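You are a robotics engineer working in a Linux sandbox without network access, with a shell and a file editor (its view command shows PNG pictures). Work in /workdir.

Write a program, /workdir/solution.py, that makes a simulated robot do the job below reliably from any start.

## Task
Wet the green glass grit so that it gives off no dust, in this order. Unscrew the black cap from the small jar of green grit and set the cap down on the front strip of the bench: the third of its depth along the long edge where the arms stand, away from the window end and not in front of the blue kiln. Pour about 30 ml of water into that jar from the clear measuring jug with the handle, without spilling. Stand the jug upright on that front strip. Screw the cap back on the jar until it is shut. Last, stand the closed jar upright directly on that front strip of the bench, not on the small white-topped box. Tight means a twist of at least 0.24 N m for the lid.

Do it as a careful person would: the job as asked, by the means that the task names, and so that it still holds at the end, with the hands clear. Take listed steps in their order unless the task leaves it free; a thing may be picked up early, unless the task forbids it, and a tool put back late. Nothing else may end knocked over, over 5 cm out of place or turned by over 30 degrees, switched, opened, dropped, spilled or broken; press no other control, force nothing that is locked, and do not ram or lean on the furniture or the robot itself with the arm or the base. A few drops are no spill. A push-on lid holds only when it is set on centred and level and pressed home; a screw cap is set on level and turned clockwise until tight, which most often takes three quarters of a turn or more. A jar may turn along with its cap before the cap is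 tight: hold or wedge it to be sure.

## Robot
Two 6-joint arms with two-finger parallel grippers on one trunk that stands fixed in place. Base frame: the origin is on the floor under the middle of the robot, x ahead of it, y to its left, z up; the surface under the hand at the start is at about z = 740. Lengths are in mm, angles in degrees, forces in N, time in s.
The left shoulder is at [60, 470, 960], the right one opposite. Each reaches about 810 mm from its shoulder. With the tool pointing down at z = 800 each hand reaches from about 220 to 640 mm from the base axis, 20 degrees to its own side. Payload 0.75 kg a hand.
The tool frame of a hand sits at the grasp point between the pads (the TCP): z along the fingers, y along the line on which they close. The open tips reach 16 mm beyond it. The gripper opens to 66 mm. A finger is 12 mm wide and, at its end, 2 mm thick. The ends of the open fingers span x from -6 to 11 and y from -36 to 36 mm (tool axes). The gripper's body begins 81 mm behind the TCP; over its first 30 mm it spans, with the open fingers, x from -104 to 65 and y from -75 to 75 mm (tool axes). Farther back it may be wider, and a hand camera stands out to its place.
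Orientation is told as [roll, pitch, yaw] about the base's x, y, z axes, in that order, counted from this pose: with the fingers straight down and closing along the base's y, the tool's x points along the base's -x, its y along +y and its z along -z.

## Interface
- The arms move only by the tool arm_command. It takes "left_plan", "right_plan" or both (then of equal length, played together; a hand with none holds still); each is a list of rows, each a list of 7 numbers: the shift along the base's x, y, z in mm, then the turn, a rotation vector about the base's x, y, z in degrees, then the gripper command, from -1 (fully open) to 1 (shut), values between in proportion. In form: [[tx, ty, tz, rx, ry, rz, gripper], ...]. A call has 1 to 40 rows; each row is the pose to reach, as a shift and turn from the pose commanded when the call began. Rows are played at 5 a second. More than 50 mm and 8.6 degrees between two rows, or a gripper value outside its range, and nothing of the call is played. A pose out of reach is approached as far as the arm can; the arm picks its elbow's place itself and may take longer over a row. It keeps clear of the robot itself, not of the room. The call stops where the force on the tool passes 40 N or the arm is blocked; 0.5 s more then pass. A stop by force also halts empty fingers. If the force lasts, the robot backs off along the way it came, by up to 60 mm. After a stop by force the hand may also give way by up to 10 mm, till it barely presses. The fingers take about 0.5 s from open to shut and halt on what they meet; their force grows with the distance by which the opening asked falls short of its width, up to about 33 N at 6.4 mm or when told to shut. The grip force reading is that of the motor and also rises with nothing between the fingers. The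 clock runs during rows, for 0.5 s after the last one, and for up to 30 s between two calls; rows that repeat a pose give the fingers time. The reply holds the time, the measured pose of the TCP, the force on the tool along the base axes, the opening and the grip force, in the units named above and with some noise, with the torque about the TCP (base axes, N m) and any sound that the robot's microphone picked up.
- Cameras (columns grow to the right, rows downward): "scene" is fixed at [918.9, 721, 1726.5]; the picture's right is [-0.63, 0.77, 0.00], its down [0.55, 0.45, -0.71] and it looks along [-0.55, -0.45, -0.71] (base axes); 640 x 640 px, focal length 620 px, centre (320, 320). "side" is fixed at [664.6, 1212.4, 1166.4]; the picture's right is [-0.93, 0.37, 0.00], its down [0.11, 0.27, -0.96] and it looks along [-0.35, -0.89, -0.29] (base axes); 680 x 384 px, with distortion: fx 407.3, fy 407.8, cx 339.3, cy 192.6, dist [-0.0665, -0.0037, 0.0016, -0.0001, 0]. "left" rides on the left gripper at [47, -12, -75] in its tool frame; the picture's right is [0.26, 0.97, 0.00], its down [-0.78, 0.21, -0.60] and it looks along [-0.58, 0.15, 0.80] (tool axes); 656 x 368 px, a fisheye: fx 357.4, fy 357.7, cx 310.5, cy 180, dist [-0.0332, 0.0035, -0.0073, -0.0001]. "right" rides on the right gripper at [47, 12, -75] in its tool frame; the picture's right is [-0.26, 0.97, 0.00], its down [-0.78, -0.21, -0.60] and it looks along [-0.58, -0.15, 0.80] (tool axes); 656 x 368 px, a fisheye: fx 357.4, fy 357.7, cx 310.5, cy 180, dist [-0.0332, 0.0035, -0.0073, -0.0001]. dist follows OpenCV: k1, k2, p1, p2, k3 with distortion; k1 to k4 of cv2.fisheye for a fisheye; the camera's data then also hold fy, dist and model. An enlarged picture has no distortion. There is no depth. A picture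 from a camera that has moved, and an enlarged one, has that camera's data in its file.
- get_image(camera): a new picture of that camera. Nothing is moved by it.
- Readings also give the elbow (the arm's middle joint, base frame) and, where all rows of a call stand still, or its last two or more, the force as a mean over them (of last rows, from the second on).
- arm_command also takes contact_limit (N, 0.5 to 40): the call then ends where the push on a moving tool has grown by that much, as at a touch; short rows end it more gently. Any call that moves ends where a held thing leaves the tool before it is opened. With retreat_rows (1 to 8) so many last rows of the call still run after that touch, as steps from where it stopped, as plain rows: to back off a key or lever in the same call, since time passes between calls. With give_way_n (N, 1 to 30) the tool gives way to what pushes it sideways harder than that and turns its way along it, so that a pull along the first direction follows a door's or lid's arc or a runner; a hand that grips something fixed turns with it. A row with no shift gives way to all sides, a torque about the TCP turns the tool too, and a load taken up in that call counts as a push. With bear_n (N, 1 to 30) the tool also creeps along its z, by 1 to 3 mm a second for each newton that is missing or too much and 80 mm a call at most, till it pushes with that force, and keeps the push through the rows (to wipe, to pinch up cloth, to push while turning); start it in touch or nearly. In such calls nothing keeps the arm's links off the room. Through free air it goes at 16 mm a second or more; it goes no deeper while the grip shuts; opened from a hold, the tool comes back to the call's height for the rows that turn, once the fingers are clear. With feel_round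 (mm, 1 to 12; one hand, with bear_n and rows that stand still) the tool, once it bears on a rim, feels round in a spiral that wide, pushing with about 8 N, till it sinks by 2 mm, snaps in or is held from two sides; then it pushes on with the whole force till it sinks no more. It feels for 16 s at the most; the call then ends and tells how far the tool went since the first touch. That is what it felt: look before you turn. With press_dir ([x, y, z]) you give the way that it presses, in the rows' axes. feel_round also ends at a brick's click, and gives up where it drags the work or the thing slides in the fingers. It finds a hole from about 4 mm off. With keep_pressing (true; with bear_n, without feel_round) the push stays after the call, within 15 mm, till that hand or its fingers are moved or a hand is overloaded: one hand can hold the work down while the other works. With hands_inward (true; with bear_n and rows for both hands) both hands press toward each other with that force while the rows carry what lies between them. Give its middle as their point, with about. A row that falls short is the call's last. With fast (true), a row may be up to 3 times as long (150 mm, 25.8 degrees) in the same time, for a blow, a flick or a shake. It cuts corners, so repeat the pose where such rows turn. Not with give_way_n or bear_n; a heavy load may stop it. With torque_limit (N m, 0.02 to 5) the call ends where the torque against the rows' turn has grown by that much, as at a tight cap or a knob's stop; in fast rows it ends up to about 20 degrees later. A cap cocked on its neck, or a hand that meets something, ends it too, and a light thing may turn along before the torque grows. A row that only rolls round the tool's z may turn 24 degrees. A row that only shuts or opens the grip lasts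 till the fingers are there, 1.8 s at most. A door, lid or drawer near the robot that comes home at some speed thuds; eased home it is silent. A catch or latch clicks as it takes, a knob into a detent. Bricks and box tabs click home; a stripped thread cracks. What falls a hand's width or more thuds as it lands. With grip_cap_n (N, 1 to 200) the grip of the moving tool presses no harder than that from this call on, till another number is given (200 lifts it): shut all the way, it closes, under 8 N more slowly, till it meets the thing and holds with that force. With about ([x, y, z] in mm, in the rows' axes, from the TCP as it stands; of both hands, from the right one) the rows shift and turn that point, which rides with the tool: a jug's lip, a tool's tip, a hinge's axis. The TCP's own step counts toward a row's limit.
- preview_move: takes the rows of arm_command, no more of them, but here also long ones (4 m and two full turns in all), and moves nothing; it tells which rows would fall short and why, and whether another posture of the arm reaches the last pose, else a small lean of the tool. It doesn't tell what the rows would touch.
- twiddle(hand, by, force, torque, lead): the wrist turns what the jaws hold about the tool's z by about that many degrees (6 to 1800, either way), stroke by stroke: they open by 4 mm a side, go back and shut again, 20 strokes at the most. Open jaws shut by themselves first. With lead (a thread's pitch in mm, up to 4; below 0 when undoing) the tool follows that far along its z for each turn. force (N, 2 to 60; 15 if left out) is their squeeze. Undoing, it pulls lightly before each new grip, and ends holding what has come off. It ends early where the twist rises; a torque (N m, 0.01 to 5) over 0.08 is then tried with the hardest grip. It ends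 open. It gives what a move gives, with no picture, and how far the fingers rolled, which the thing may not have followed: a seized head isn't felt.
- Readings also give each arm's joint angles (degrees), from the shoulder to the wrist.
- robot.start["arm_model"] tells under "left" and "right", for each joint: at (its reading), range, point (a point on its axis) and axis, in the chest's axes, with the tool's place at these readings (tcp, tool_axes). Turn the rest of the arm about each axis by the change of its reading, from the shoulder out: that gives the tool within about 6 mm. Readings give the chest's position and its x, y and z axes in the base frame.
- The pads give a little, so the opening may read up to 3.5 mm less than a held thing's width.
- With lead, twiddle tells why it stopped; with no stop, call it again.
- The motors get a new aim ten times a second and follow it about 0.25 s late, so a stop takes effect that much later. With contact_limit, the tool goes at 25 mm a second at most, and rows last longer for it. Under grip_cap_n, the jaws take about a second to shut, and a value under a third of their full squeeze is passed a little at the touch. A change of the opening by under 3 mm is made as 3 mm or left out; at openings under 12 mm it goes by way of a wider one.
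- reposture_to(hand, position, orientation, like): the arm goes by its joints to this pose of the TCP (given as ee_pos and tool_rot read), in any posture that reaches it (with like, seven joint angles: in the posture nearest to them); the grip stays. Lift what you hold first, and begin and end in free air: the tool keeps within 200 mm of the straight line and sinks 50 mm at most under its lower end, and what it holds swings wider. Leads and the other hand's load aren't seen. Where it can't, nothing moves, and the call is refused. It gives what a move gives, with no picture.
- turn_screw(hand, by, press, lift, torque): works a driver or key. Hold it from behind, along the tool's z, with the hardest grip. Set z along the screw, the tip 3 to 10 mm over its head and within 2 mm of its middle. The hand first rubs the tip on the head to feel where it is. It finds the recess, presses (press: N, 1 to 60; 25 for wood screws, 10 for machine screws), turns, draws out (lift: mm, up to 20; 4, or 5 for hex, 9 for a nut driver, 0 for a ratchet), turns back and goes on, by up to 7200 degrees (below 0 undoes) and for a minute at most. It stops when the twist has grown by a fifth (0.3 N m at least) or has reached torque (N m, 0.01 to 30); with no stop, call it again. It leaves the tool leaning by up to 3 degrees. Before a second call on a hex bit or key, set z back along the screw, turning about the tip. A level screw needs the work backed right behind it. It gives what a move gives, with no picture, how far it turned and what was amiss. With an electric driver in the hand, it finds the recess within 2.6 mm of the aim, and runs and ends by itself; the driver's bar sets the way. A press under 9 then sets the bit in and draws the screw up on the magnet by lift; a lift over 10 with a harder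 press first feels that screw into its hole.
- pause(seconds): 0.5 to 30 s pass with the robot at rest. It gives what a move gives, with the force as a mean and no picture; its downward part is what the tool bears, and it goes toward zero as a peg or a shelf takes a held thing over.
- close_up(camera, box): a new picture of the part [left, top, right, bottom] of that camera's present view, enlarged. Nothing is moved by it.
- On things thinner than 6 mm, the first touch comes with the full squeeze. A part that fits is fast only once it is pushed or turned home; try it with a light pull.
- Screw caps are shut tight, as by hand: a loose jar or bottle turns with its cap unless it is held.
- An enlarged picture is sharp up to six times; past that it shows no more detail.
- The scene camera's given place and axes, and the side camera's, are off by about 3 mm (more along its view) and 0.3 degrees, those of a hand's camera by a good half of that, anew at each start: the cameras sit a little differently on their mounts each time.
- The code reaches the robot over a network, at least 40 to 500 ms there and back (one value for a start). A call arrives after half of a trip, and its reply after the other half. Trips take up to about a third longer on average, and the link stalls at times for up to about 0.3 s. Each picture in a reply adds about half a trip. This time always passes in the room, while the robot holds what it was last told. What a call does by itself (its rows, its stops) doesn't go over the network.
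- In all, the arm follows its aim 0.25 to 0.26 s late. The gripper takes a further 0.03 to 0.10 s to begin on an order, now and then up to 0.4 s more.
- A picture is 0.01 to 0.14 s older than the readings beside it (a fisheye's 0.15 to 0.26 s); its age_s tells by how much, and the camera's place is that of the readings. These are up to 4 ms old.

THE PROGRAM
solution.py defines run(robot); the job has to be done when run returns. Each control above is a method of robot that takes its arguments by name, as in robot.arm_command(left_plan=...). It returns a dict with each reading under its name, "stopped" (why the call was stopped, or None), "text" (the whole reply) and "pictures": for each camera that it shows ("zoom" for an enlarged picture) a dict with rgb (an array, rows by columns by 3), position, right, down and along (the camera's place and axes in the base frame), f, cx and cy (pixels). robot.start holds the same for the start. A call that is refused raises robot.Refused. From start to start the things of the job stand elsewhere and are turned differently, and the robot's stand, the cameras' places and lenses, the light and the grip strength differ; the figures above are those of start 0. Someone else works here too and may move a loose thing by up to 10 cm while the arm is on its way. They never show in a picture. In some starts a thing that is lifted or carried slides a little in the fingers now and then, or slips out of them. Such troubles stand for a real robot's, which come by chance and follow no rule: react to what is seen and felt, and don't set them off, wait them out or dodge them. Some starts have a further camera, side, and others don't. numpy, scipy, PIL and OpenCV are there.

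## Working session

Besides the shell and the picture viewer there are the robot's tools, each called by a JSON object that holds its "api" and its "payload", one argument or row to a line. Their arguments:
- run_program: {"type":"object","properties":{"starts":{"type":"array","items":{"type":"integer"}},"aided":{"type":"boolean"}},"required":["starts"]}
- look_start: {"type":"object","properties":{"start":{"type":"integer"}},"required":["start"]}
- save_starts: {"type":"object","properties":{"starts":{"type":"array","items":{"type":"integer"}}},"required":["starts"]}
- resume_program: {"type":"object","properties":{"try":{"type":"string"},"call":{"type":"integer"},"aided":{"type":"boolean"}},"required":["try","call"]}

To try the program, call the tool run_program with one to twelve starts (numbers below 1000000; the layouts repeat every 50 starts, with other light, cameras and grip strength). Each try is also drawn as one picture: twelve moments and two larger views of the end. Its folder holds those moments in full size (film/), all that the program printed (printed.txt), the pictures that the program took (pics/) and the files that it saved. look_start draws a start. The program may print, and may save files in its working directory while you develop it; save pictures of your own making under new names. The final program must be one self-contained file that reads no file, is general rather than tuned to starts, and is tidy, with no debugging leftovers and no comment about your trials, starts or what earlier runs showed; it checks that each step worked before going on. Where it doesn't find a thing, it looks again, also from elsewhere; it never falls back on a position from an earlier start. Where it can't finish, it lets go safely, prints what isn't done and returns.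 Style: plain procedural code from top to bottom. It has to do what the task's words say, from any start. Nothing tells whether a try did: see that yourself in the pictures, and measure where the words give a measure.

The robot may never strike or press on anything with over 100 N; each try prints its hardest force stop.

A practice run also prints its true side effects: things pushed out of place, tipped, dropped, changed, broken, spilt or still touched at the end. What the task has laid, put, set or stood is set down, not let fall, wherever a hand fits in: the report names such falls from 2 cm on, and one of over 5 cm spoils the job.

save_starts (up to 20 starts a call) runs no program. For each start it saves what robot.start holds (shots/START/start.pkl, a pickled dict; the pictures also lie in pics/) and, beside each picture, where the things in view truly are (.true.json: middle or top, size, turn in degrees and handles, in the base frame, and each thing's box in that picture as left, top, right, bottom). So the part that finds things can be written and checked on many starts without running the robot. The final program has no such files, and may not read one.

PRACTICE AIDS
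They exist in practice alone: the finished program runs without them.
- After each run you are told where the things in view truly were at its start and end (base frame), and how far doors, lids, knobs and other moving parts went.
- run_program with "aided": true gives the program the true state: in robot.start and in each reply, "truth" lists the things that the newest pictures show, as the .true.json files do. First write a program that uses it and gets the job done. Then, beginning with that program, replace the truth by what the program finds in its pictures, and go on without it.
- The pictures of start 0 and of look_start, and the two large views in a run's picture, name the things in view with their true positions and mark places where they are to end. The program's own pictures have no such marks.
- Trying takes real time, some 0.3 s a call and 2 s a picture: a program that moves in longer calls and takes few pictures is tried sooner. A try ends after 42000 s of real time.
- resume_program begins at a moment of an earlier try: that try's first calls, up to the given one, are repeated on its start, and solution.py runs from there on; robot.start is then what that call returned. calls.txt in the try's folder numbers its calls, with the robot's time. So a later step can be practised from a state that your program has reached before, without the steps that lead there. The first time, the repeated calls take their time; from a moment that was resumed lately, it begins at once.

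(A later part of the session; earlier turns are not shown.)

```bash
cd /workdir; awk '/CHECKPOINT picked/,/CHECKPOINT stand_jar/' runs/049_start416/out.txt | cut -c1-200
```

```text
CHECKPOINT picked 159 real 2295
   cap [-2.4  0.2  0. ] 0.76
   collar [ 369.7 -106.4  806.3] [ 0.3 -0.3 -1.4] 0.5
   disagreement [ 9.1 -1.5  0. ]
162 277.1 r reposture<go           [ 377.3 -111.7  959.7] q [  48.5   25.7   73.2    2.1   80.2 -122.2] F [-14.2, -17.0, -5.5] [0.36, -0.23, -0.07] o 42.8
          left [ 369.4 -106.2  843.9] [-0.4, -1.1, 0.9] 48.5
         true  lid [380, -106, 946, -93, 1]
163 279.4 r travel<bring_cap       [ 382.5 -105.   918.6] q [  48.6   27.6   78.4    1.8   70.8 -122.4] F [5.5, 6.6, 2.5] [-0.31, 0.31, 0.04] o 42.8
          left [ 369.4 -106.2  843.9] [-0.2, -0.9, 0.1] 48.5
         true  lid [386, -99, 905, -93, 2]
164 281.0 r sink<bring_cap         [ 381.6 -105.4  908. ] q [  48.6   28.5   78.8    1.9   70.2 -122.4] F [0.8, 0.9, 4.6] [-0.05, 0.1, -0.02] o 42.8
          left [ 369.4 -106.2  843.9] [0.1, -0.1, -0.2] 48.5
         true  lid [385, -100, 894, -93, 1]
165 282.6 r sink<bring_cap         [ 380.7 -106.1  903.2] q [  48.6   29.1   78.9    1.9   70.2 -122.4] F [-0.1, -1.0, 4.3] [-0.23, 0.26, 0.02] o 42.8
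          left [ 369.4 -106.2  843.9] [0.2, 1.1, 0.1] 48.5
         true  lid [384, -100, 889, -93, 1]
   collar [ 369.2 -105.6  807.7] [-0.5  0.8  0.7] 0.59
   gap [ 5.6 -1.8 77.1] guess [ 2.1  1.8 79.4] 0.52
167 283.8 r centre<seat_cap        [ 376.4 -103.4  901.4] q [  49.2   29.3   78.9    1.9   70.4 -122.3] F [-2.2, -2.7, 1.5] [0.27, -0.11, 0.01] o 42.8
          left [ 369.4 -106.2  843.9] [0.1, -0.5, -0.5] 48.5
         true  lid [380, -98, 888, -92, 0]
168 284.6 r centre<seat_cap        [ 374.6 -104.9  900.7] q [  49.3   29.4   78.9    1.9   71.  -122.3] F [-10.9, -12.2, -2.3] [0.33, -0.27, 0.0] o 42.8
          left [ 369.4 -106.2  843.9] [-0.4, -0.2, 0.1] 48.5
         true  lid [378, -99, 887, -92, 1]
169 285.5 r centre<seat_cap        [ 374.7 -104.4  900.2] q [  49.3   29.4   78.9    2.    70.9 -122.3] F [-2.6, -3.5, 2.6] [-0.36, 0.21, 0.05] o 42.8
          left [ 369.4 -106.2  843.9] [0.4, -0.4, 0.1] 48.5
170 286.3 r centre<seat_cap        [ 375.9 -102.6  900.1] q [  49.3   29.4   78.9    2.    70.2 -122.3] F [3.8, 4.7, 4.3] [-0.31, 0.27, 0.01] o 42.8
          left [ 369.4 -106.2  843.9] [0.1, 0.0, 0.3] 48.5
         true  lid [379, -97, 886, -92, 0]
171 287.2 r centre<seat_cap        [ 376.3 -103.2  899.5] q [  49.3   29.4   78.9    1.9   70.3 -122.3] F [-2.9, -2.1, 0.6] [0.38, -0.21, -0.05] o 42.8
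          left [ 369.4 -106.2  843.9] [-0.4, -0.4, 0.4] 48.5
172 288.0 r centre<seat_cap        [ 376.2 -103.3  899.3] q [  49.3   29.4   79.     1.9   70.3 -122.3] F [3.1, 2.6, 2.6] [0.15, 0.0, 0.0] o 42.8
          left [ 369.4 -106.2  843.9] [0.2, -0.4, 0.3] 48.5
173 289.6 r sink<seat_cap          [ 375.2 -104.2  899.1] q [  49.3   29.5   79.     1.9   70.6 -122.3] F [1.1, 0.2, 3.6] [0.03, 0.02, 0.01] o 42.8
          left [ 369.4 -106.2  843.9] [0.1, -0.3, 0.8] 48.5
         true  lid [378, -99, 885, -92, 1]
   collar [ 369.3 -105.8  807.5] [ 0.1 -0.2 -0.3] 0.63
   gap [-0.2  1.2 74.6] guess [-0.1 -0.2 73.1] 0.58
175 290.8 r centre<seat_cap        [ 375.1 -104.4  898.8] q [  49.3   29.5   79.     1.9   70.6 -122.3] F [-0.4, 0.7, 4.7] [-0.06, 0.08, -0.03] o 42.8
          left [ 369.4 -106.2  843.9] [0.0, -1.0, -0.1] 48.5
176 291.6 r centre<seat_cap        [ 374.9 -105.5  898.4] q [  49.2   29.5   79.     1.9   70.9 -122.3] F [-8.9, -9.0, -0.8] [0.33, -0.36, 0.03] o 42.8
          left [ 369.1 -106.3  843.9] [1.2, -2.3, 0.0] 48.5
         true  jar [378, -99, 843, -87, 0]
177 292.5 r centre<seat_cap        [ 374.6 -105.7  897.4] q [  49.2   29.7   79.     2.    70.9 -122.3] F [-12.6, -12.3, -1.7] [0.31, -0.36, 0.01] o 42.8
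          left [ 368.9 -106.4  843.9] [-0.1, -1.5, 0.1] 48.5
178 293.3 r centre<seat_cap        [ 375.5 -105.6  897. ] q [  49.1   29.7   79.     2.2   70.7 -122.3] F [-2.7, -1.2, 2.7] [-0.24, 0.17, 0.0] o 42.8
          left [ 369.  -106.4  843.9] [0.7, -0.9, 0.4] 48.5
         true  lid [379, -100, 883, -93, 1]
179 294.9 r sink<seat_cap          [ 375.8 -105.6  894.7] q [  49.    30.    79.     2.2   70.6 -122.3] F [-1.7, -0.2, 2.8] [-0.23, 0.23, 0.0] o 42.8
          left [ 369.  -106.5  844. ] [0.7, -0.9, 0.4] 48.5
         true  lid [379, -100, 881, -93, 1]
   collar [ 369.1 -106.4  808.3] [ 0.2 -0.4  0.7] 0.61
   gap [ 0.5 -0.  69. ] guess [ 0.1 -0.2 70.2] 0.55
181 300.9 r roll<screw_down        [ 371.6 -107.1  892.8] q [ 49.1  30.2  79.1   2.3  70.1 -32.4] F [2.9, 5.5, -3.8] [0.57, -0.3, 0.03] o 42.8
          left [ 365.  -108.5  844.2] [-0.8, -0.9, -0.5] 48.3
         true  jar [374, -102, 843, -87, 1]  lid [375, -102, 879, 178, 1]
182 302.1 r unload<screw_down      [ 371.6 -107.1  892.7] q [ 49.1  30.2  79.1   2.3  70.1 -32.5] F [5.4, 6.2, 1.9] [-0.22, 0.06, 0.01] o 42.8
          left [ 364.9 -108.5  844.1] [-1.0, -1.8, 0.6] 48.3
183 304.1 r move<comes_off         [ 369.5 -108.4  894.4] q [ 49.2  30.1  78.9   2.2  71.2 -32.3] F [-7.3, -6.5, -9.4] [0.62, -0.64, -0.08] o 42.8
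          left [ 362.9 -110.4  845.3] [-2.0, -1.4, 0.9] 48.3
         true  jar [372, -103, 844, -88, 1]  lid [373, -103, 880, 178, 1]
   collar [ 363.5 -110.3  808.9] [ 0.8  0.3 -0.7] 0.62
   gap [ 0.3 -0.1 67.4] guess [-2.  -1.3 70.1] 0.52
   pulled [-2.  -1.3  1.6] 2.3
185 305.7 r move<comes_off         [ 371.9 -107.6  894.5] q [ 49.   30.1  78.8   2.4  70.6 -32.6] F [3.5, 3.8, -2.3] [-0.46, 0.16, -0.02] o 42.8
          left [ 365.2 -109.1  845.8] [-0.7, -1.5, -1.3] 48.3
         true  jar [375, -102, 845, -88, 1]  lid [375, -102, 880, 178, 1]
186 306.9 r unload<regrip          [ 372.1 -107.5  894.4] q [ 49.   30.1  78.8   2.4  70.6 -32.6] F [4.4, 5.0, -0.1] [-0.01, -0.18, 0.02] o 42.8
          left [ 365.4 -109.   845.7] [-1.0, -1.4, -1.7] 48.3
187 308.4 r fingers<regrip         [ 371.7 -107.4  894.3] q [ 49.   30.1  78.8   2.5  70.6 -32.6] F [2.6, 3.7, -0.3] [0.18, -0.26, -0.02] o 50.7
          left [ 368.2 -107.6  845.3] [-0.5, -1.9, -1.0] 48.3
         true  jar [377, -100, 844, -87, 1]  lid [378, -100, 880, 178, 1]
188 311.8 r roll<regrip            [ 374.9 -105.3  893.4] q [  49.    30.1   79.     2.6   70.6 -122.1] F [-0.7, -0.5, -1.6] [0.12, -0.22, -0.06] o 50.7
          left [ 368.3 -107.2  844.8] [-0.6, -0.3, -1.8] 48.3
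189 312.6 r centre<regrip          [ 375.1 -105.8  889.9] q [  48.9   30.1   79.7    2.6   69.7 -122.2] F [7.1, 10.4, 3.4] [-0.38, 0.25, -0.04] o 50.7
          left [ 368.3 -107.   844.7] [0.7, -0.4, -2.2] 48.3
190 314.5 r fingers<grip           [ 374.6 -105.5  889.3] q [  49.    30.1   79.9    2.7   69.5 -122.2] F [-3.3, -3.4, -0.1] [0.55, -0.22, 0.0] o 42.4
          left [ 367.9 -107.   844.3] [-1.1, -1.5, -0.5] 48.3
191 320.1 r roll<screw_down        [ 370.3 -107.6  889.1] q [ 49.   30.2  79.9   2.6  69.3 -32.4] F [5.4, 6.4, 2.1] [-0.21, 0.57, 0.06] o 42.4
          left [ 364.4 -109.3  844.7] [-1.7, -3.1, -2.4] 48.3
         true  jar [373, -102, 844, -88, 1]  lid [374, -103, 879, 88, 1]
192 321.4 r unload<regrip          [ 370.2 -107.5  888.7] q [ 49.   30.2  80.    2.7  69.1 -32.4] F [13.1, 14.4, 6.0] [-0.36, 0.36, 0.05] o 42.4
          left [ 364.4 -109.2  844.4] [-1.4, -1.5, -2.5] 48.3
193 322.8 r fingers<regrip         [ 369.2 -108.4  886.9] q [ 49.   30.2  80.3   2.8  69.  -32.4] F [8.3, 9.5, 3.2] [-0.37, 0.2, 0.03] o 51.5
          left [ 366.8 -107.6  844.6] [0.1, -1.0, -1.1] 48.3
         true  jar [376, -100, 843, -88, 1]  lid [377, -100, 878, 89, 1]
194 326.2 r roll<regrip            [ 373.6 -107.2  886.9] q [  48.9   30.1   80.3    2.6   69.3 -121.6] F [3.9, 3.9, 0.7] [-0.28, 0.34, -0.08] o 51.5
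          left [ 367.2 -107.3  844.5] [-0.7, -0.7, -0.4] 48.3
         true  lid [377, -100, 878, 95, 1]
195 327.1 r centre<regrip          [ 373.9 -107.1  887.2] q [  48.9   30.1   80.3    2.6   69.3 -121.8] F [-6.7, -9.3, -3.1] [0.01, 0.14, -0.09] o 51.3
          left [ 367.2 -107.3  844.5] [-1.7, 0.0, -0.6] 48.3
196 327.9 r centre<regrip          [ 376.2 -104.4  892.5] q [  48.9   30.1   79.2    2.6   69.9 -121.9] F [-11.5, -12.4, -4.1] [0.34, -0.24, -0.04] o 51.5
          left [ 367.2 -107.3  844.5] [0.2, -0.1, -0.2] 48.3
197 328.7 r centre<regrip          [ 376.4 -104.   891.5] q [  48.9   30.1   79.4    2.6   69.5 -122. ] F [8.1, 10.0, 3.4] [-0.29, 0.31, -0.02] o 51.5
          left [ 367.3 -107.3  844.5] [0.5, -1.0, -1.4] 48.3
198 330.6 r fingers<grip           [ 376.7 -104.7  891.1] q [  48.8   30.1   79.5    2.7   69.5 -122.1] F [1.4, 1.8, 0.7] [0.03, -0.21, -0.03] o 42.4
          left [ 368.2 -106.5  844. ] [-0.9, -1.7, 0.0] 48.3
199 336.2 r roll<screw_down        [ 373.4 -107.2  890.5] q [ 48.8  30.2  79.5   2.7  69.2 -32.5] F [-6.2, -7.6, 0.6] [0.33, -0.44, 0.06] o 42.4
          left [ 367.1 -107.2  844.2] [-0.1, 0.0, -0.4] 48.3
         true  lid [377, -100, 877, 6, 1]
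200 337.4 r unload<regrip          [ 373.4 -107.2  890.5] q [ 48.8  30.2  79.5   2.7  69.2 -32.5] F [7.1, 6.6, 2.2] [-0.29, 0.01, 0.02] o 42.4
          left [ 367.1 -107.2  844.2] [-1.6, -0.6, -1.8] 48.3
201 338.9 r fingers<regrip         [ 372.9 -107.2  890.3] q [ 48.8  30.2  79.6   2.8  69.2 -32.5] F [5.8, 5.9, 2.2] [-0.14, -0.03, 0.04] o 51.5
          left [ 367.5 -106.8  844.2] [-1.1, -0.1, -0.4] 48.3
202 342.3 r roll<regrip            [ 375.9 -104.8  890. ] q [  48.8   30.2   79.6    2.9   69.4 -122.2] F [-6.8, -7.9, -1.8] [0.27, -0.36, -0.03] o 51.5
          left [ 367.9 -106.9  844.2] [-0.4, -0.8, -0.9] 48.3
203 344.1 r fingers<grip           [ 376.2 -104.8  889.9] q [  48.8   30.2   79.6    2.9   69.3 -122.2] F [5.4, 4.8, 4.2] [-0.36, 0.26, 0.03] o 42.8
          left [ 368.3 -106.3  844.1] [-0.6, 0.2, 0.6] 48.3
204 347.5 r roll<screw_down        [ 375.1 -106.1  889.7] q [ 48.9  30.1  79.8   2.8  69.  -88.8] F [3.3, 5.8, 1.2] [-0.46, 0.25, -0.25] o 42.8
          left [ 367.5 -106.8  844.1] [-0.2, -0.2, 1.4] 48.3
   >> ['stopped in row 10 (right hand): the torque grew by the amount asked; the commanded pose is now the measured one']
         true  lid [377, -99, 876, -28, 1]
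205 348.8 r unload<regrip          [ 375.5 -105.9  889.7] q [ 48.8  30.1  79.8   2.9  68.8 -88.9] F [11.6, 13.5, 0.4] [-0.55, 0.25, -0.24] o 42.8
          left [ 367.9 -106.6  844.1] [-0.9, 2.9, -0.2] 48.3
206 350.2 r fingers<regrip         [ 374.4 -105.9  890.1] q [ 48.9  30.1  79.8   2.9  69.1 -89.5] F [-2.6, -3.0, -5.3] [0.36, -0.25, -0.1] o 50.7
          left [ 366.7 -107.5  844. ] [-0.8, 1.9, -0.4] 48.3
207 352.2 r roll<regrip            [ 374.3 -103.5  890.9] q [  48.7   30.    79.7    3.8   69.5 -123. ] F [2.7, 2.8, -3.2] [-0.02, -0.02, 0.0] o 50.7
          left [ 366.8 -107.5  844. ] [0.0, 2.3, -0.6] 48.3
208 353.1 r centre<regrip          [ 375.8 -105.   891.2] q [  48.5   30.    79.7    3.8   69.5 -123. ] F [0.0, 0.0, -4.2] [0.37, -0.28, -0.04] o 50.7
          left [ 366.9 -107.5  843.9] [-0.2, 2.3, -0.7] 48.3
209 354.9 r fingers<grip           [ 376.3 -105.8  891.3] q [  48.4   30.    79.6    3.7   69.6 -123. ] F [1.3, 3.6, -0.8] [0.3, -0.17, -0.07] o 42.6
          left [ 367.3 -107.4  844. ] [-0.9, 0.6, 0.0] 48.3
210 356.2 r roll<screw_down        [ 376.  -105.9  891.4] q [  48.5   30.    79.7    3.5   69.5 -117.3] F [3.5, 5.1, 1.4] [-0.38, 0.22, -0.35] o 42.6
          left [ 367.3 -107.5  844.1] [-1.0, 1.8, -0.7] 48.3
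   >> ['stopped in row 3 (right hand): the torque grew by the amount asked; the commanded pose is now the measured one']
         true  lid [376, -99, 877, -33, 1]
211 357.4 r unload<regrip          [ 376.1 -105.9  891.5] q [  48.5   30.    79.7    3.6   69.5 -117.3] F [9.8, 12.1, -1.3] [-0.46, 0.19, -0.21] o 42.6
          left [ 367.3 -107.5  844.1] [-0.3, 0.9, -0.6] 48.3
212 358.8 r fingers<regrip         [ 376.  -105.7  891.4] q [  48.5   29.9   79.7    3.4   69.4 -117.9] F [13.5, 14.7, -0.2] [-0.27, 0.34, -0.07] o 50.5
          left [ 367.5 -107.5  844.1] [0.2, 0.7, 0.0] 48.3
213 360.1 r roll<regrip            [ 375.7 -104.9  891.6] q [  48.5   29.9   79.7    3.6   69.4 -122.6] F [1.6, 2.8, -4.7] [0.35, -0.22, -0.08] o 50.5
          left [ 367.5 -107.4  843.9] [-1.1, 0.4, -1.1] 48.3
214 360.9 r centre<regrip          [ 375.6 -105.2  891.5] q [  48.4   29.9   79.8    3.9   69.4 -122.9] F [12.3, 15.0, 0.6] [-0.4, 0.22, 0.03] o 50.5
          left [ 367.5 -107.4  843.9] [-0.8, 0.7, -0.8] 48.3
215 362.7 r fingers<grip           [ 375.5 -105.3  891.6] q [  48.4   29.9   79.8    3.9   69.4 -122.9] F [3.2, 4.3, 0.5] [0.11, -0.03, -0.05] o 42.4
          left [ 367.5 -107.5  844. ] [-0.5, 0.0, -0.3] 48.3
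CHECKPOINT tight 215 real 2529
   collar [ 367.5 -106.3  807.3] [-0.6  0.6 -0.3] 0.4
   turned 308 slit 0.0
217 364.4 l fingers<withdraw       [ 367.8 -107.3  843.9] q [ 66.6  46.   89.2  25.4 -29.2 161.3] F [-0.4, 3.9, -0.9] [-0.25, -0.3, 0.06] o 65.9
218 366.7 l move<withdraw          [328.6 -59.4 872.6] q [ 68.6  34.5 106.1  24.8 -34.3 164. ] F [4.8, -8.5, -3.5] [0.33, 0.33, -0.14] o 65.9
219 368.1 r fingers<withdraw       [ 375.8 -105.4  892.2] q [  48.4   29.8   79.8    3.8   69.4 -122.9] F [1.5, 1.6, -3.0] [0.18, -0.03, -0.01] o 65.9
220 370.6 r move<withdraw          [ 379.5 -105.1  966.1] q [  48.2   26.7   70.5    3.6   81.8 -122.6] F [-3.1, -4.8, -5.1] [0.3, -0.2, -0.04] o 65.9
CHECKPOINT shut_jar 220 real 2541
221 373.0 r reposture<go           [ 281.  -210.5 1055.1] q [49.2 -1.7 93.4  2.1 88.3  1.3] F [10.7, 11.3, 4.8] [0.26, -0.38, 0.04] o 65.9
   examine right jar [ 371.7 -107.1  805.1] [ 3.5 -0.1 -2.5] 0 0.82
223 376.0 l move<rise              [328.3 -57.5 998.3] q [ 68.8  18.3 103.3  51.9 -19.8 133.9] F [0.3, -0.9, -9.2] [-0.13, -0.24, 0.17] o 65.9
224 378.9 l reposture<go           [ 332.6  327.4 1039.3] q [ 27.1  -8.6 103.9  -3.2  84.4   0.3] F [11.6, -5.9, -0.1] [-0.3, -0.36, 0.04] o 65.9
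225 380.3 r reposture<go           [ 367.8 -110.4  969. ] q [49.  26.  71.1  2.2 82.8  1.5] F [-13.1, -15.0, -3.8] [-0.31, 0.24, 0.07] o 65.9
226 381.4 r move<straddle          [ 372.5 -105.5  917.5] q [49.  28.9 76.4  2.1 73.8  1.6] F [2.5, 4.2, 6.2] [-0.28, 0.32, 0.03] o 65.9
   examine right cap [ 372.1 -107.5  871.9] [ 0.4 -0.5  1.4] 0 0.78
228 384.3 r move<straddle          [ 373.5 -107.5  889.6] q [48.7 29.9 80.2  2.1 68.2  1.8] F [8.7, 10.1, 3.1] [-0.34, 0.22, 0.03] o 65.9
229 388.1 r move<lower             [ 371.6 -106.3  842.9] q [49.  33.7 83.3  2.2 61.5  1.4] F [5.7, 7.1, 1.6] [-0.34, 0.29, -0.01] o 65.9
230 389.9 r fingers<grip           [ 371.7 -106.8  842.9] q [48.9 33.7 83.3  2.3 61.6  1.3] F [-3.8, -2.7, 0.1] [0.23, -0.28, -0.01] o 49.8
231 392.0 r move<shift             [ 369.9 -109.   869.5] q [48.9 31.6 81.3  2.2 66.6  1.5] F [4.8, 6.0, -3.3] [-0.27, 0.14, 0.03] o 49.8
         true  jar [374, -102, 869, -89, 1]  lid [375, -102, 903, -34, 1]
232 394.9 r move<carry_jar         [ 385.  -270.4  879.1] q [ 31.3  13.8 108.6   1.8  55.4   1.8] F [10.3, 7.0, -0.9] [-0.26, 0.37, 0.01] o 49.8
         true  jar [390, -265, 879, -106, 1]  lid [390, -265, 913, -52, 1]
233 396.0 r move<set_down          [ 383.1 -270.4  834. ] q [ 31.2  18.9 111.1   2.5  48.2   1.7] F [2.2, 2.4, 4.4] [-0.15, 0.4, 0.02] o 49.8
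         true  jar [389, -265, 834, -107, 0]  lid [389, -265, 868, -52, 0]
234 400.2 r move<lower             [ 383.9 -274.6  776.2] q [ 30.8  26.6 112.8   2.   39.1   1.5] F [1.1, 0.9, 0.1] [0.15, -0.38, 0.08] o 49.8
   >> ["stopped in row 18 (right hand): the force on the tool changed by as much as was asked; the commanded pose now lies on the row's line, as far along as the tool got"]
         true  jar [390, -269, 777, -107, 0]  lid [390, -269, 810, -52, 0]
235 401.7 r fingers<withdraw       [ 382.7 -275.   776.1] q [ 30.8  26.6 112.8   2.   39.6   1.7] F [-2.8, -1.6, -0.9] [0.23, -0.32, 0.0] o 65.7
236 403.9 r move<withdraw          [ 381.8 -276.3  847.3] q [ 30.8  17.5 110.1   1.7  52.2   2.1] F [-4.5, -3.8, -3.6] [0.14, -0.29, 0.0] o 65.7
237 405.6 r move<rise              [ 381.9 -275.9  939.5] q [ 30.8   8.9 102.6   2.1  68.3   1.7] F [-1.6, -0.5, -10.9] [0.14, -0.39, 0.03] o 65.7
238 407.0 r reposture<go           [ 268.3 -343.5 1059.7] q [ 31.1 -20.6 111.4   2.1  88.5   1.7] F [11.5, 5.5, 5.1] [0.23, -0.32, 0.01] o 65.7
   examine right jar [ 383.4 -276.7  739. ] [-0.1 -4.7 -1. ] 0 0.78
CHECKPOINT stand_jar 239 real 2586
```

```bash
cd /workdir; awk '/CHECKPOINT stand_jug/,/CHECKPOINT tight/' runs/049_start61/out.txt | grep -v "^          left" | cut -c1-175 | awk 'NR<=135'
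```

```text
CHECKPOINT stand_jug 133 real 2033
134 235.0 r reposture<go           [ 277.8 -294.  1058.2] q [ 40.7 -12.5 103.8  -0.2  91.6   2.7] F [10.1, 7.6, 3.3] [0.3, -0.21, 0.07] o 65.5
   capped 0.46 0.73
136 238.8 l reposture<go           [ 331.2 -134.4  985.5] q [ 71.3  30.   86.3  70.1 -15.8 115.4] F [-4.3, 16.2, 2.9] [0.1, 0.12, -0.41] o 65.9
   box [ 0.2  0.5 -0.2  0.  -0.1 -0. ] [21 23 24 24]
   examine left jar [ 383.9 -210.4  805. ] [ 0.6 -2.4 -1. ] 0 0.81
139 241.5 l move<hold_jar          [ 346.7 -163.2  863.7] q [ 71.   48.5  78.   46.2 -21.4 141.1] F [-6.7, 16.2, 8.5] [0.21, 0.36, -0.22] o 65.9
   examine left jar [ 382.  -211.3  804.7] [-1.9 -0.9 -1.3] 0 0.61
141 243.0 l move<hold_jar          [ 359.7 -178.6  855.9] q [ 70.1  52.8  71.7  44.8 -20.1 141.7] F [-8.8, 17.3, 7.9] [-0.26, -0.17, 0.29] o 65.9
142 245.2 l move<hold_jar          [ 380.  -210.2  846.2] q [ 69.3  61.4  55.9  60.2 -15.5 124.8] F [-6.0, 8.3, 5.4] [-0.08, -0.02, 0.18] o 65.9
143 246.9 l fingers<grip           [ 380.2 -210.5  846.6] q [ 69.3  61.4  55.8  59.9 -15.3 125. ] F [-3.2, 4.7, 0.8] [-0.14, -0.3, 0.25] o 48.8
         true  jar [377, -199, 843, -85, 0]
144 249.4 r reposture<go           [ 393.6 -373.9  845.5] q [  18.2   12.   118.5   -0.5   51.  -128.9] F [1.7, 1.6, 5.6] [-0.1, 0.36, -0.09] o 65.5
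145 250.4 r move<straddle          [ 387.7 -377.4  786.5] q [  17.8   20.1  121.2   -0.2   41.5 -129.6] F [3.2, 1.3, 4.2] [-0.07, 0.33, -0.05] o 65.5
   examine right cap [ 396.  -376.4  742.4] [ 1.8 -1.6  2.4] 0 0.72
147 251.9 r move<straddle          [ 395.7 -377.7  790.1] q [  17.6   19.9  120.4   -0.8   41.2 -129.1] F [-1.7, 0.4, -8.5] [0.08, -0.12, -0.04] o 65.5
   examine right cap [ 395.7 -376.2  742.1] [-0.3  0.2  2.1] 0 0.76
149 254.6 r move<straddle          [ 397.8 -375.   762.6] q [  17.6   24.4  120.4    0.1   36.4 -129.8] F [-4.0, -0.8, -1.4] [0.03, -0.42, 0.07] o 65.5
150 255.7 r move<straddle          [ 398.  -375.4  762.6] q [  17.6   24.4  120.4   -0.3   36.4 -129.4] F [1.0, 0.2, 0.8] [0.03, 0.19, -0.05] o 65.5
151 256.9 r move<straddle          [ 397.1 -375.9  762.3] q [  17.8   24.4  120.5   -0.9   36.3 -128.8] F [-0.5, -0.3, 0.9] [0.11, -0.13, -0.09] o 65.5
152 258.7 r fingers<grip           [ 397.2 -376.   762.3] q [  17.7   24.4  120.6   -0.8   36.3 -129.1] F [5.0, 1.9, 2.7] [-0.22, 0.38, 0.04] o 42.5
         true  lid [391, -364, 747, -117, 0]
153 261.5 r move<shift             [ 394.7 -376.2  952.2] q [  17.8    2.   108.5   -0.6   71.5 -129.6] F [-1.2, 0.0, -2.9] [0.08, 0.02, 0.01] o 42.5
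         true  lid [388, -365, 937, -117, 1]
CHECKPOINT picked 153 real 2182
   cap [-2.7  0.5  0. ] 0.78
   collar [ 380.1 -209.   808.1] [-0.5  1.5  0.2] 0.53
   disagreement [ 4.6 -0.3  0. ]
156 263.5 r reposture<go           [ 382.8 -212.5  962.7] q [  40.1   13.8   90.4   -0.3   78.  -129.4] F [-12.4, -10.0, -3.7] [0.31, -0.25, 0.0] o 42.5
         true  lid [375, -202, 948, -95, 1]
157 265.7 r travel<bring_cap       [ 387.8 -206.7  917.3] q [  40.3   16.3   95.9   -0.4   67.5 -129.6] F [8.1, 6.0, 2.4] [-0.25, 0.2, 0.02] o 42.5
         true  lid [381, -195, 902, -94, 2]
158 267.3 r sink<bring_cap         [ 386.3 -207.1  908.5] q [  40.4   17.3   96.2   -0.5   67.1 -129.5] F [-5.2, -5.3, -0.1] [0.26, -0.25, 0.02] o 42.5
         true  lid [379, -196, 893, -94, 1]
159 268.8 r sink<bring_cap         [ 386.4 -207.3  907. ] q [  40.4   17.5   96.2   -0.5   67.1 -129.5] F [-1.9, -1.0, 4.1] [-0.17, 0.26, -0.02] o 42.5
   collar [ 380.4 -209.5  807.2] [ 0.3 -0.5 -0.9] 0.62
   gap [ 2.2  2.8 79.9] guess [ 2.   2.1 81.4] 0.59
161 269.9 r centre<seat_cap        [ 384.9 -208.9  905.7] q [  40.4   17.6   96.3   -0.5   67.7 -129.4] F [-6.4, -4.3, 2.1] [0.2, -0.34, 0.06] o 42.5
         true  lid [377, -198, 891, -94, 0]
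162 270.6 r centre<seat_cap        [ 384.9 -208.9  905.6] q [  40.4   17.7   96.2   -0.5   67.7 -129.4] F [-6.2, -4.1, 1.2] [0.19, -0.29, 0.06] o 42.5
163 271.4 r centre<seat_cap        [ 384.9 -209.   905.6] q [  40.4   17.7   96.2   -0.5   67.8 -129.4] F [-4.5, -3.9, 2.2] [0.2, -0.35, 0.07] o 42.5
164 272.2 r centre<seat_cap        [ 384.9 -209.   905.5] q [  40.4   17.7   96.2   -0.5   67.8 -129.4] F [-6.1, -3.9, 0.7] [0.16, -0.33, 0.08] o 42.5
165 273.0 r centre<seat_cap        [ 385.6 -210.   905.3] q [  40.2   17.7   96.2   -0.5   67.8 -129.4] F [-6.8, -5.1, -0.3] [0.2, -0.31, 0.03] o 42.5
166 273.7 r centre<seat_cap        [ 385.6 -210.4  904.8] q [  40.2   17.8   96.2   -0.5   67.9 -129.4] F [-6.1, -5.9, 0.4] [0.07, -0.13, 0.08] o 42.5
167 275.3 r sink<seat_cap          [ 385.7 -210.4  904.7] q [  40.2   17.8   96.2   -0.5   67.9 -129.4] F [-4.2, -3.9, 2.0] [-0.1, 0.0, 0.03] o 42.5
   collar [ 380.5 -209.5  807.2] [-0.  0.  0.] 0.61
   gap [ 1.3 -0.5 77.6] guess [ 1.2 -0.5 77.5] 0.61
169 276.3 r centre<seat_cap        [ 384.7 -209.4  904.8] q [  40.3   17.8   96.2   -0.5   67.9 -129.3] F [-0.8, -1.7, 2.9] [-0.15, 0.07, 0.06] o 42.5
170 277.9 r sink<seat_cap          [ 384.6 -208.9  900.5] q [  40.4   18.4   96.2   -0.5   67.6 -129.4] F [-1.3, -2.1, 3.6] [0.01, -0.06, 0.0] o 42.5
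         true  lid [377, -198, 885, -94, 1]
   collar [ 380.6 -209.7  806.9] [ 0.2 -0.2 -0.3] 0.65
   gap [ 0.2  1.1 73.8] guess [ 0.1  0.9 73.4] 0.6
172 279.0 r centre<seat_cap        [ 384.5 -209.1  900.3] q [  40.4   18.4   96.2   -0.5   67.6 -129.4] F [4.1, 5.9, 13.3] [-0.4, 0.17, 0.03] o 42.5
173 279.8 r centre<seat_cap        [ 384.2 -209.6  900.5] q [  40.4   18.4   96.3   -0.5   67.8 -129.4] F [-3.8, -2.4, 2.9] [0.13, -0.38, 0.05] o 42.5
174 280.6 r centre<seat_cap        [ 384.1 -211.   898. ] q [  40.2   18.7   96.3   -0.5   67.9 -129.4] F [2.1, 3.1, 4.9] [0.03, -0.12, 0.05] o 42.5
         true  lid [376, -200, 883, -95, 1]
175 281.4 r centre<seat_cap        [ 384.2 -211.2  897.8] q [  40.2   18.7   96.4   -0.5   67.9 -129.3] F [0.6, 0.3, 4.7] [-0.21, 0.38, -0.04] o 42.5
176 282.2 r centre<seat_cap        [ 384.6 -209.6  897.7] q [  40.3   18.7   96.4   -0.4   67.4 -129.3] F [3.9, 2.6, 5.1] [-0.35, 0.17, 0.05] o 42.5
177 283.7 r sink<seat_cap          [ 384.4 -209.5  897.4] q [  40.3   18.7   96.4   -0.4   67.4 -129.3] F [-2.8, -1.5, 2.3] [-0.11, -0.02, -0.01] o 42.5
   collar [ 380.4 -209.8  807.1] [ 0.1 -0.1  0.1] 0.6
   gap [ 0.3  0.3 70.2] guess [-0.1  0.5 70.8] 0.59
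179 289.6 r roll<screw_down        [ 382.3 -211.5  895.3] q [ 40.3  19.   96.4  -0.4  67.4 -39.6] F [-1.8, -0.8, -2.2] [-0.03, -0.1, 0.02] o 42.5
         true  lid [376, -200, 880, 176, 2]
180 290.8 r unload<screw_down      [ 382.4 -211.4  895.3] q [ 40.3  19.   96.4  -0.4  67.4 -39.6] F [3.4, 2.2, 1.0] [-0.31, 0.25, 0.01] o 42.5
181 292.8 r move<comes_off         [ 381.  -212.3  901.4] q [ 40.2  18.5  95.9  -0.2  68.9 -39.8] F [-0.3, -1.2, -5.2] [0.15, -0.29, 0.0] o 42.5
         true  lid [374, -201, 886, 176, 3]
   collar [ 378.9 -209.9  807.3] [-0.3  0.7  0.2] 0.59
   gap [-0.7 -2.  73.2] guess [-1.4 -0.9 74.7] 0.59
   pulled [-1.4 -0.9  6.2] 10.3
183 294.8 r move<comes_off         [ 382.2 -211.9  932.1] q [ 40.3  16.2  93.1  -0.5  73.4 -39.6] F [0.0, -0.1, -9.0] [0.34, -0.24, -0.01] o 42.5
         true  lid [376, -200, 917, 176, 2]
TROUBLE shut_jar the thread did not take
While screwing the cap back on: the thread did not take.
184 296.0 r move<shift             [ 381.8 -212.   940.2] q [ 40.3  15.7  92.2  -0.5  74.8 -39.6] F [1.9, 0.8, -2.6] [0.06, -0.06, 0.0] o 42.5
         true  lid [375, -200, 925, 176, 2]
185 298.6 r move<park_cap          [ 397.4 -376.   935.4] q [ 17.6   3.3 110.2  -0.3  67.2 -36.6] F [2.2, 0.2, 1.2] [0.05, 0.11, 0.01] o 42.5
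         true  lid [393, -364, 920, 150, 1]
186 300.9 r move<set_down          [ 395.8 -375.4  783.9] q [ 17.8  21.3 119.7  -0.4  40.6 -36.3] F [2.5, 1.5, 5.5] [-0.07, 0.36, -0.06] o 42.5
         true  lid [391, -363, 768, 150, 1]
187 303.1 r move<lower             [ 395.8 -376.6  762.2] q [ 17.6  24.7 120.   -0.3  37.  -36.5] F [0.4, 0.1, -1.5] [0.0, -0.45, 0.03] o 42.5
   >> ["stopped in row 8 (right hand): the force on the tool changed by as much as was asked; the commanded pose now lies on the row's line, as far along as the tool got"]
         true  lid [391, -364, 747, 150, 0]
188 304.5 r fingers<withdraw       [ 395.8 -376.6  762.2] q [ 17.5  24.7 120.   -0.2  37.  -36.8] F [1.6, 1.5, -1.4] [-0.04, -0.13, 0.0] o 65.5
189 306.7 r move<withdraw          [ 394.4 -376.5  833.9] q [ 17.8  14.2 118.   -0.6  50.1 -36.2] F [6.2, 2.1, -3.4] [-0.07, 0.1, 0.02] o 65.5
190 307.9 l fingers<withdraw       [ 379.6 -210.9  845.4] q [ 69.3  61.5  55.6  61.2 -15.2 123.9] F [-3.8, 6.1, 1.6] [-0.1, -0.3, 0.25] o 65.9
191 310.1 l move<withdraw          [ 342.7 -163.5  872.1] q [ 71.1  47.3  79.3  42.5 -21.7 144.7] F [6.7, -14.5, -5.4] [0.2, 0.31, -0.21] o 65.9
192 311.7 r move<rise              [ 395.  -376.1  939.5] q [ 17.7   3.4 109.4  -0.4  69.3 -36.5] F [-1.0, 0.8, -8.9] [0.22, -0.36, 0.0] o 65.5
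193 313.0 r reposture<go           [ 330.7 -330.6 1036.8] q [ 29.2  -7.6 103.   -0.3  88.2   2.6] F [0.0, -0.5, -8.9] [0.24, -0.27, -0.01] o 65.5
194 314.8 l move<rise              [ 343.  -159.6  995.4] q [ 71.1  34.3  76.9  86.5 -15.1  98.1] F [0.0, -0.7, -7.1] [0.05, -0.19, 0.17] o 65.9
195 317.6 l reposture<go           [ 333.2  326.5 1042.2] q [ 26.4 -10.7 105.4  -0.6  86.2  -1.6] F [13.2, -7.9, 3.6] [-0.29, -0.32, 0.04] o 65.9
196 318.6 r reposture<go           [ 274.6 -297.  1058.6] q [ 40.7 -13.4 104.6  -0.3  91.6   2.9] F [9.9, 9.1, 4.7] [0.17, -0.33, 0.0] o 65.5
   capped 0.44 0.7
198 322.4 l reposture<go           [ 326.6 -136.3  986.5] q [ 71.9  30.   86.   72.2 -16.3 113.4] F [-5.4, 16.9, 4.5] [0.12, 0.09, -0.42] o 65.9
   box [-0.2 -0.1 -0.2  0.   0.   0. ] [21 23 22 24]
   examine left jar [ 381.5 -212.   804.9] [ 2.6 -2.1 -2.4] 0 0.76
201 325.1 l move<hold_jar          [ 346.3 -161.   864.7] q [ 70.6  47.8  79.   43.7 -20.5 142.9] F [-7.1, 16.2, 8.2] [0.22, 0.37, -0.16] o 65.9
   examine left jar [ 379.7 -214.2  804.3] [-1.8 -2.2 -1.7] 0 0.61
203 326.8 l move<hold_jar          [ 358.  -181.1  856.6] q [ 70.3  53.   71.2  45.2 -20.2 141.6] F [-8.8, 19.1, 5.8] [-0.2, -0.31, 0.14] o 65.9
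204 329.0 l move<hold_jar          [ 375.9 -214.5  843.8] q [ 69.7  62.2  54.7  61.4 -15.4 123.8] F [-5.2, 11.0, 5.4] [-0.02, -0.05, 0.05] o 65.9
205 330.1 l move<hold_jar          [ 377.6 -213.2  842.2] q [ 69.4  62.2  54.8  61.  -14.9 124.1] F [3.9, -8.2, -4.8] [0.05, 0.02, -0.08] o 65.9
206 331.9 l fingers<grip           [ 378.  -212.6  841.7] q [ 69.4  62.2  54.9  61.6 -14.9 123.4] F [2.5, -4.9, 0.6] [-0.06, -0.08, 0.04] o 48.5
         true  jar [374, -201, 843, -86, 0]
207 334.4 r reposture<go           [ 395.8 -376.1  845.2] q [  17.7   12.4  118.    -0.4   51.4 -129.2] F [2.5, 1.3, 6.5] [-0.21, 0.33, 0.04] o 65.5
208 335.4 r move<straddle          [ 393.  -377.4  785.3] q [  17.7   20.7  120.4   -0.5   41.4 -129.2] F [4.0, 1.2, 6.0] [-0.04, 0.34, -0.05] o 65.5
   examine right cap [ 396.3 -375.6  742.3] [0.4 0.6 2.3] 0 0.74
210 338.1 r move<straddle          [ 395.4 -375.7  761.9] q [  17.7   24.3  120.8   -0.2   36.4 -129.4] F [1.2, 0.8, -1.0] [-0.1, 0.1, 0.07] o 65.5
211 339.8 r fingers<grip           [ 395.9 -376.   762.1] q [  17.6   24.3  120.8   -0.1   36.2 -129.8] F [6.7, 3.9, -0.2] [-0.19, 0.37, 0.06] o 42.5
212 342.9 r move<shift             [ 392.9 -374.5  954.4] q [  18.1    1.2  109.    -0.4   71.2 -128.5] F [-9.1, -2.9, -4.4] [0.08, -0.24, 0.01] o 42.5
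         true  lid [388, -364, 939, 150, 0]
CHECKPOINT picked 212 real 2524
   cap [-2.4 -0.3  0. ] 0.74
   collar [ 377.1 -210.9  807.5] [-0.9  1.3 -0.6] 0.58
   disagreement [ 2.7 -0.3  0. ]
215 344.9 r reposture<go           [ 378.1 -214.6  962.2] q [  40.4   13.    91.7   -0.5   77.5 -129.1] F [-13.0, -9.4, -5.3] [0.23, -0.32, -0.01] o 42.5
         true  lid [373, -204, 947, 172, 1]
216 347.1 r travel<bring_cap       [ 381.5 -208.2  916.8] q [  40.6   15.2   97.6   -0.3   66.7 -129.1] F [8.6, 6.6, 1.5] [-0.28, 0.29, 0.01] o 42.5
         true  lid [377, -197, 902, 173, 2]
217 348.6 r sink<bring_cap         [ 381.  -208.6  907.2] q [  40.7   16.5   97.7   -0.4   66.5 -129.1] F [-5.7, -4.7, 0.9] [0.09, -0.1, -0.08] o 42.5
         true  lid [376, -198, 893, 173, 1]
218 350.2 r sink<bring_cap         [ 380.8 -209.4  903.3] q [  40.7   17.1   97.7   -0.4   66.6 -129.1] F [-9.5, -8.5, -1.0] [0.26, -0.26, 0.03] o 42.5
         true  lid [375, -199, 888, 173, 0]
   collar [ 377.3 -211.3  806.4] [ 0.3 -0.6 -1.1] 0.68
   gap [ 1.4  1.7 76.7] guess [ 1.   1.9 78.3] 0.57
220 351.2 r centre<seat_cap        [ 379.1 -211.1  903.2] q [  40.6   17.1   97.6   -0.4   67.2 -129.1] F [-7.9, -6.3, -0.6] [0.25, -0.28, -0.05] o 42.5
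221 352.0 r centre<seat_cap        [ 379.6 -211.3  903.2] q [  40.5   17.1   97.6   -0.3   67.2 -129.3] F [0.7, 0.3, 3.2] [-0.3, 0.27, 0.02] o 42.5
         true  lid [374, -201, 888, 173, 0]
222 352.8 r centre<seat_cap        [ 379.6 -211.3  903.2] q [  40.5   17.1   97.6   -0.3   67.2 -129.3] F [-3.2, -2.6, 1.5] [-0.25, 0.15, 0.08] o 42.5
223 353.5 r centre<seat_cap        [ 380.5 -210.2  903.4] q [  40.6   17.1   97.6   -0.3   66.8 -129.3] F [0.9, 0.9, 2.1] [-0.35, 0.23, 0.03] o 42.5
         true  lid [375, -199, 888, 173, 0]
224 354.3 r centre<seat_cap        [ 380.2 -210.4  903. ] q [  40.6   17.1   97.7   -0.3   66.8 -129.3] F [-3.1, -2.5, -0.1] [0.28, -0.24, 0.02] o 42.5
225 355.1 r centre<seat_cap        [ 380.1 -210.5  903. ] q [  40.6   17.1   97.7   -0.3   66.8 -129.3] F [-3.2, -3.2, -0.5] [0.3, -0.22, 0.01] o 42.5
226 356.6 r sink<seat_cap          [ 379.9 -210.5  902.6] q [  40.6   17.1   97.7   -0.3   66.8 -129.3] F [1.8, 1.1, 2.6] [0.01, 0.14, 0.01] o 42.5
   collar [ 377.3 -211.1  806.5] [-0.1  0.1 -0.5] 0.68
   gap [ 0.7  0.6 76.3] guess [ 0.4  0.5 76. ] 0.58
228 357.7 r centre<seat_cap        [ 379.8 -210.7  902.5] q [  40.6   17.1   97.7   -0.4   66.8 -129.3] F [1.1, 0.9, 2.7] [0.11, 0.02, -0.03] o 42.5
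```

```bash
cd /workdir; awk '/CHECKPOINT stand_jug/,/CHECKPOINT tight/' runs/049_start61/out.txt | grep -v "^          left" | awk 'NR>135' | grep -E "gap|screw_down|comes_off|pulled|TROUBLE|sink<seat|true  lid.*, 8[78][0-9]," | cut -c1-165; echo; echo "last gap before first stroke, all runs:"; for f in runs/0[34][0-9]_*/out.txt; do awk -v f=$f '/gap \[/{g=$0} /sink<seat_cap/{s=1} /roll<screw_down/&&s{s=0; match(g,/\[[^]]*\]/); G=substr(g,RSTART,RLENGTH); w=1} w&&/true.*lid/{match($0,/lid \[[^]]*\]/); L=substr($0,RSTART,RLENGTH)} w&&/pulled/{print substr(f,6,14),G,L,$NF; w=0}' $f; done | grep -E "^0(39|45|49)" 
```

```text
229 359.2 r sink<seat_cap          [ 378.7 -211.4  899.4] q [  40.6   17.4   97.9   -0.4   66.9 -129.3] F [2.7, 1.6, 5.8] [-0.19, 0.34, -0.01] o 42.5
         true  lid [373, -201, 884, 173, 1]
   gap [-0.3 -0.4 73.5] guess [-0.7 -0.4 73. ] 0.59
         true  lid [374, -200, 882, 173, 1]
237 365.7 r sink<seat_cap          [ 379.1 -210.8  895.8] q [  40.6   17.9   98.    -0.3   66.4 -129.4] F [0.2, -0.6, 2.0] [-0.32, 0.22, -0.01] o 42.5
   gap [ 0.2 -0.  69.5] guess [ 0.1  0.2 69.9] 0.57
239 371.5 r roll<screw_down        [ 377.4 -211.7  895.1] q [ 40.7  18.   98.   -0.2  66.3 -39.3] F [1.0, 1.6, 0.1] [-0.32, 0.2, 0.06] o 42.5
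240 372.7 r unload<screw_down      [ 377.7 -211.4  895.1] q [ 40.6  18.   98.   -0.1  66.2 -39.4] F [-0.3, 0.3, -1.7] [0.19, -0.36, -0.01] o 42.5
241 374.7 r move<comes_off         [ 376.4 -212.1  902.8] q [ 40.6  17.4  97.2  -0.1  67.9 -39.4] F [4.9, 4.0, 0.0] [-0.19, 0.36, 0.0] o 42.5
         true  lid [370, -202, 888, 83, 1]
   gap [-2.1 -1.5 76.6] guess [-1.2 -0.7 76.2] 0.47
   pulled [-1.2 -0.7  7.7] 13.2
243 376.8 r move<comes_off         [ 377.3 -212.3  930. ] q [ 40.6  15.5  94.5  -0.2  72.5 -39.4] F [-0.6, -0.6, -8.6] [0.31, -0.26, -0.01] o 42.5
TROUBLE shut_jar the thread did not take
   gap [ 4.1  4.7 78.7] guess [ 2.2  2.8 79.5] 0.59
281 435.0 r sink<seat_cap          [ 376.7 -212.3  903.4] q [  40.7   17.2   97.5   -0.3   68.2 -128.7] F [0.1, 0.3, 4.4] [0.08, -0.05, -0.02] o 42.5
         true  lid [372, -202, 888, 80, 2]
   gap [-0.4 -0.4 76.4] guess [-0.5 -0.4 77. ] 0.58
         true  lid [371, -202, 886, 80, 2]
         true  lid [373, -200, 886, 80, 1]
         true  lid [373, -202, 886, 80, 2]
288 440.9 r sink<seat_cap          [ 377.  -212.2  898.9] q [  40.7   17.8   97.5   -0.5   68.1 -128.5] F [-2.7, -2.6, 3.7] [0.05, 0.02, -0.03] o 42.5
         true  lid [372, -202, 884, 80, 2]
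   gap [-0.4 -0.4 72.2] guess [-0.1 -0.5 71.9] 0.56
290 442.7 r sink<seat_cap          [ 376.  -211.8  894.7] q [  40.8   18.5   97.4   -0.4   68.2 -128.5] F [-9.9, -8.1, 3.3] [0.39, -0.28, 0.02] o 42.5
   gap [-0.1 -0.4 67.3] guess [-1.6  0.  68. ] 0.57
292 448.5 r roll<screw_down        [ 375.2 -213.1  893.5] q [ 40.7  18.7  97.2  -0.3  68.  -38.9] F [-2.9, -1.4, -4.2] [0.41, -0.53, 0.03] o 42.5
293 449.7 r unload<screw_down      [ 375.2 -213.1  893.6] q [ 40.7  18.7  97.2  -0.3  68.  -38.9] F [0.0, 1.1, -2.3] [-0.01, -0.29, 0.05] o 42.5
294 451.7 r move<comes_off         [ 373.6 -214.7  895.5] q [ 40.7  18.7  96.8  -0.4  69.3 -38.8] F [4.3, 2.4, -9.1] [0.34, -0.38, -0.03] o 42.5
   gap [-0.3  0.4 68.2] guess [-1.6 -1.6 70.4] 0.57
   pulled [-1.6 -1.6  1.9] 1.8
296 453.1 r move<comes_off         [ 374.9 -214.1  896. ] q [ 40.7  18.7  96.7  -0.4  69.  -39.1] F [-5.6, -6.2, -9.5] [0.15, -0.49, -0.02] o 42.5
         true  lid [368, -205, 881, -10, 1]
303 467.8 r roll<screw_down        [ 374.6 -211.9  889.8] q [ 40.8  18.7  98.   -0.1  66.6 -38.8] F [7.2, 8.4, 2.4] [-0.09, 0.23, 0.06] o 42.5
309 483.9 r roll<screw_down        [ 373.4 -211.7  891. ] q [ 40.9  18.8  97.7   0.   67.4 -44.1] F [-3.4, -1.7, 0.1] [0.02, -0.4, -0.12] o 42.9
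316 494.6 r roll<screw_down        [ 376.8 -212.5  891.3] q [  39.9   18.5   98.     1.3   67.  -123.5] F [-3.9, -3.3, 0.1] [0.07, -0.33, -0.26] o 42.5

last gap before first stroke, all runs:
039_start200/o [ 0.   0.1 68. ] lid [379, -104, 880, -169, 1] 1.9
039_start202/o [ 0.1 -0.1 67.7] lid [375, -154, 880, 179, 2] 2.1
039_start205/o [ 0.4 -0.3 68.6] lid [328, -152, 881, 180, 0] 2.9
039_start206/o [ 0.1  0.1 67.9] lid [379, -155, 881, 178, 1] 2.4
039_start208/o [ 0.4 -0.7 66.8] lid [377, -104, 881, -176, 1] 1.6
039_start209/o [-0.1  0.6 69.9] lid [377, -152, 882, -180, 2] 2.5
039_start210/o [-0.  -0.1 67.7] lid [378, -103, 881, 178, 1] 2.3
039_start214/o [ 0.1  0.2 69.2] lid [377, -154, 880, 178, 1] 2.4
039_start216/o [ 0.3 -0.4 67.3] lid [377, -103, 880, 178, 1] 1.6
039_start218/o [ 0.4 -0.8 66.8] lid [373, -156, 880, 176, 1] 2.2
039_start219/o [ 0.   0.1 69.4] lid [379, -151, 881, -176, 1] 2.6
039_start221/o [ 0.2  0.3 68.3] lid [430, -153, 881, -176, 2] 2.4
045_start304/o [ 0.1  0.3 69.2] lid [424, -202, 881, -179, 1] 2.1
045_start317/o [ 0.2 -0.2 67.6] lid [326, -103, 880, 175, 1] 2.6
045_start329/o [-0.7 -0.7 70.1] lid [327, -201, 880, 175, 1] 3.4
045_start331/o [ 0.3  1.4 69. ] lid [326, -203, 882, 176, 2] 1.4
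045_start60/ou [ 0.   0.4 68.2] lid [375, -99, 881, -172, 2] 2.3
049_start1003/ [ 0.4  0.1 68.1] lid [421, -208, 880, 179, 2] 2.3
049_start221/o [-0.1  0.2 68.2] lid [432, -151, 882, 171, 2] 2.1
049_start304/o [-0.2  0.9 69. ] lid [425, -204, 881, -179, 2] 2.2
049_start331/o [ 0.2  2.1 70. ] lid [324, -204, 881, 176, 1] 2.5
049_start410/o [ 0.2 -0.2 67.4] lid [377, -104, 879, -176, 1] 1.2
049_start416/o [ 0.5 -0.  69. ] lid [373, -103, 880, 178, 1] 2.3
049_start432/o [ 0.3 -0.6 66.9] lid [427, -153, 882, 172, 1] 2.1
049_start433/o [ 0.  -0.2 67.7] lid [331, -151, 881, 177, 1] 1.5
049_start453/o [ 0.2 -0.2 67.7] lid [425, -202, 880, -175, 2] 2.0
049_start61/ou [ 0.3  0.3 70.2] lid [374, -201, 886, 176, 3] 10.3
049_start61/ou [ 0.2 -0.  69.5] lid [370, -202, 888, 83, 1] 13.2
049_start61/ou [-0.1 -0.4 67.3] lid [366, -206, 881, -10, 1] 1.8
```

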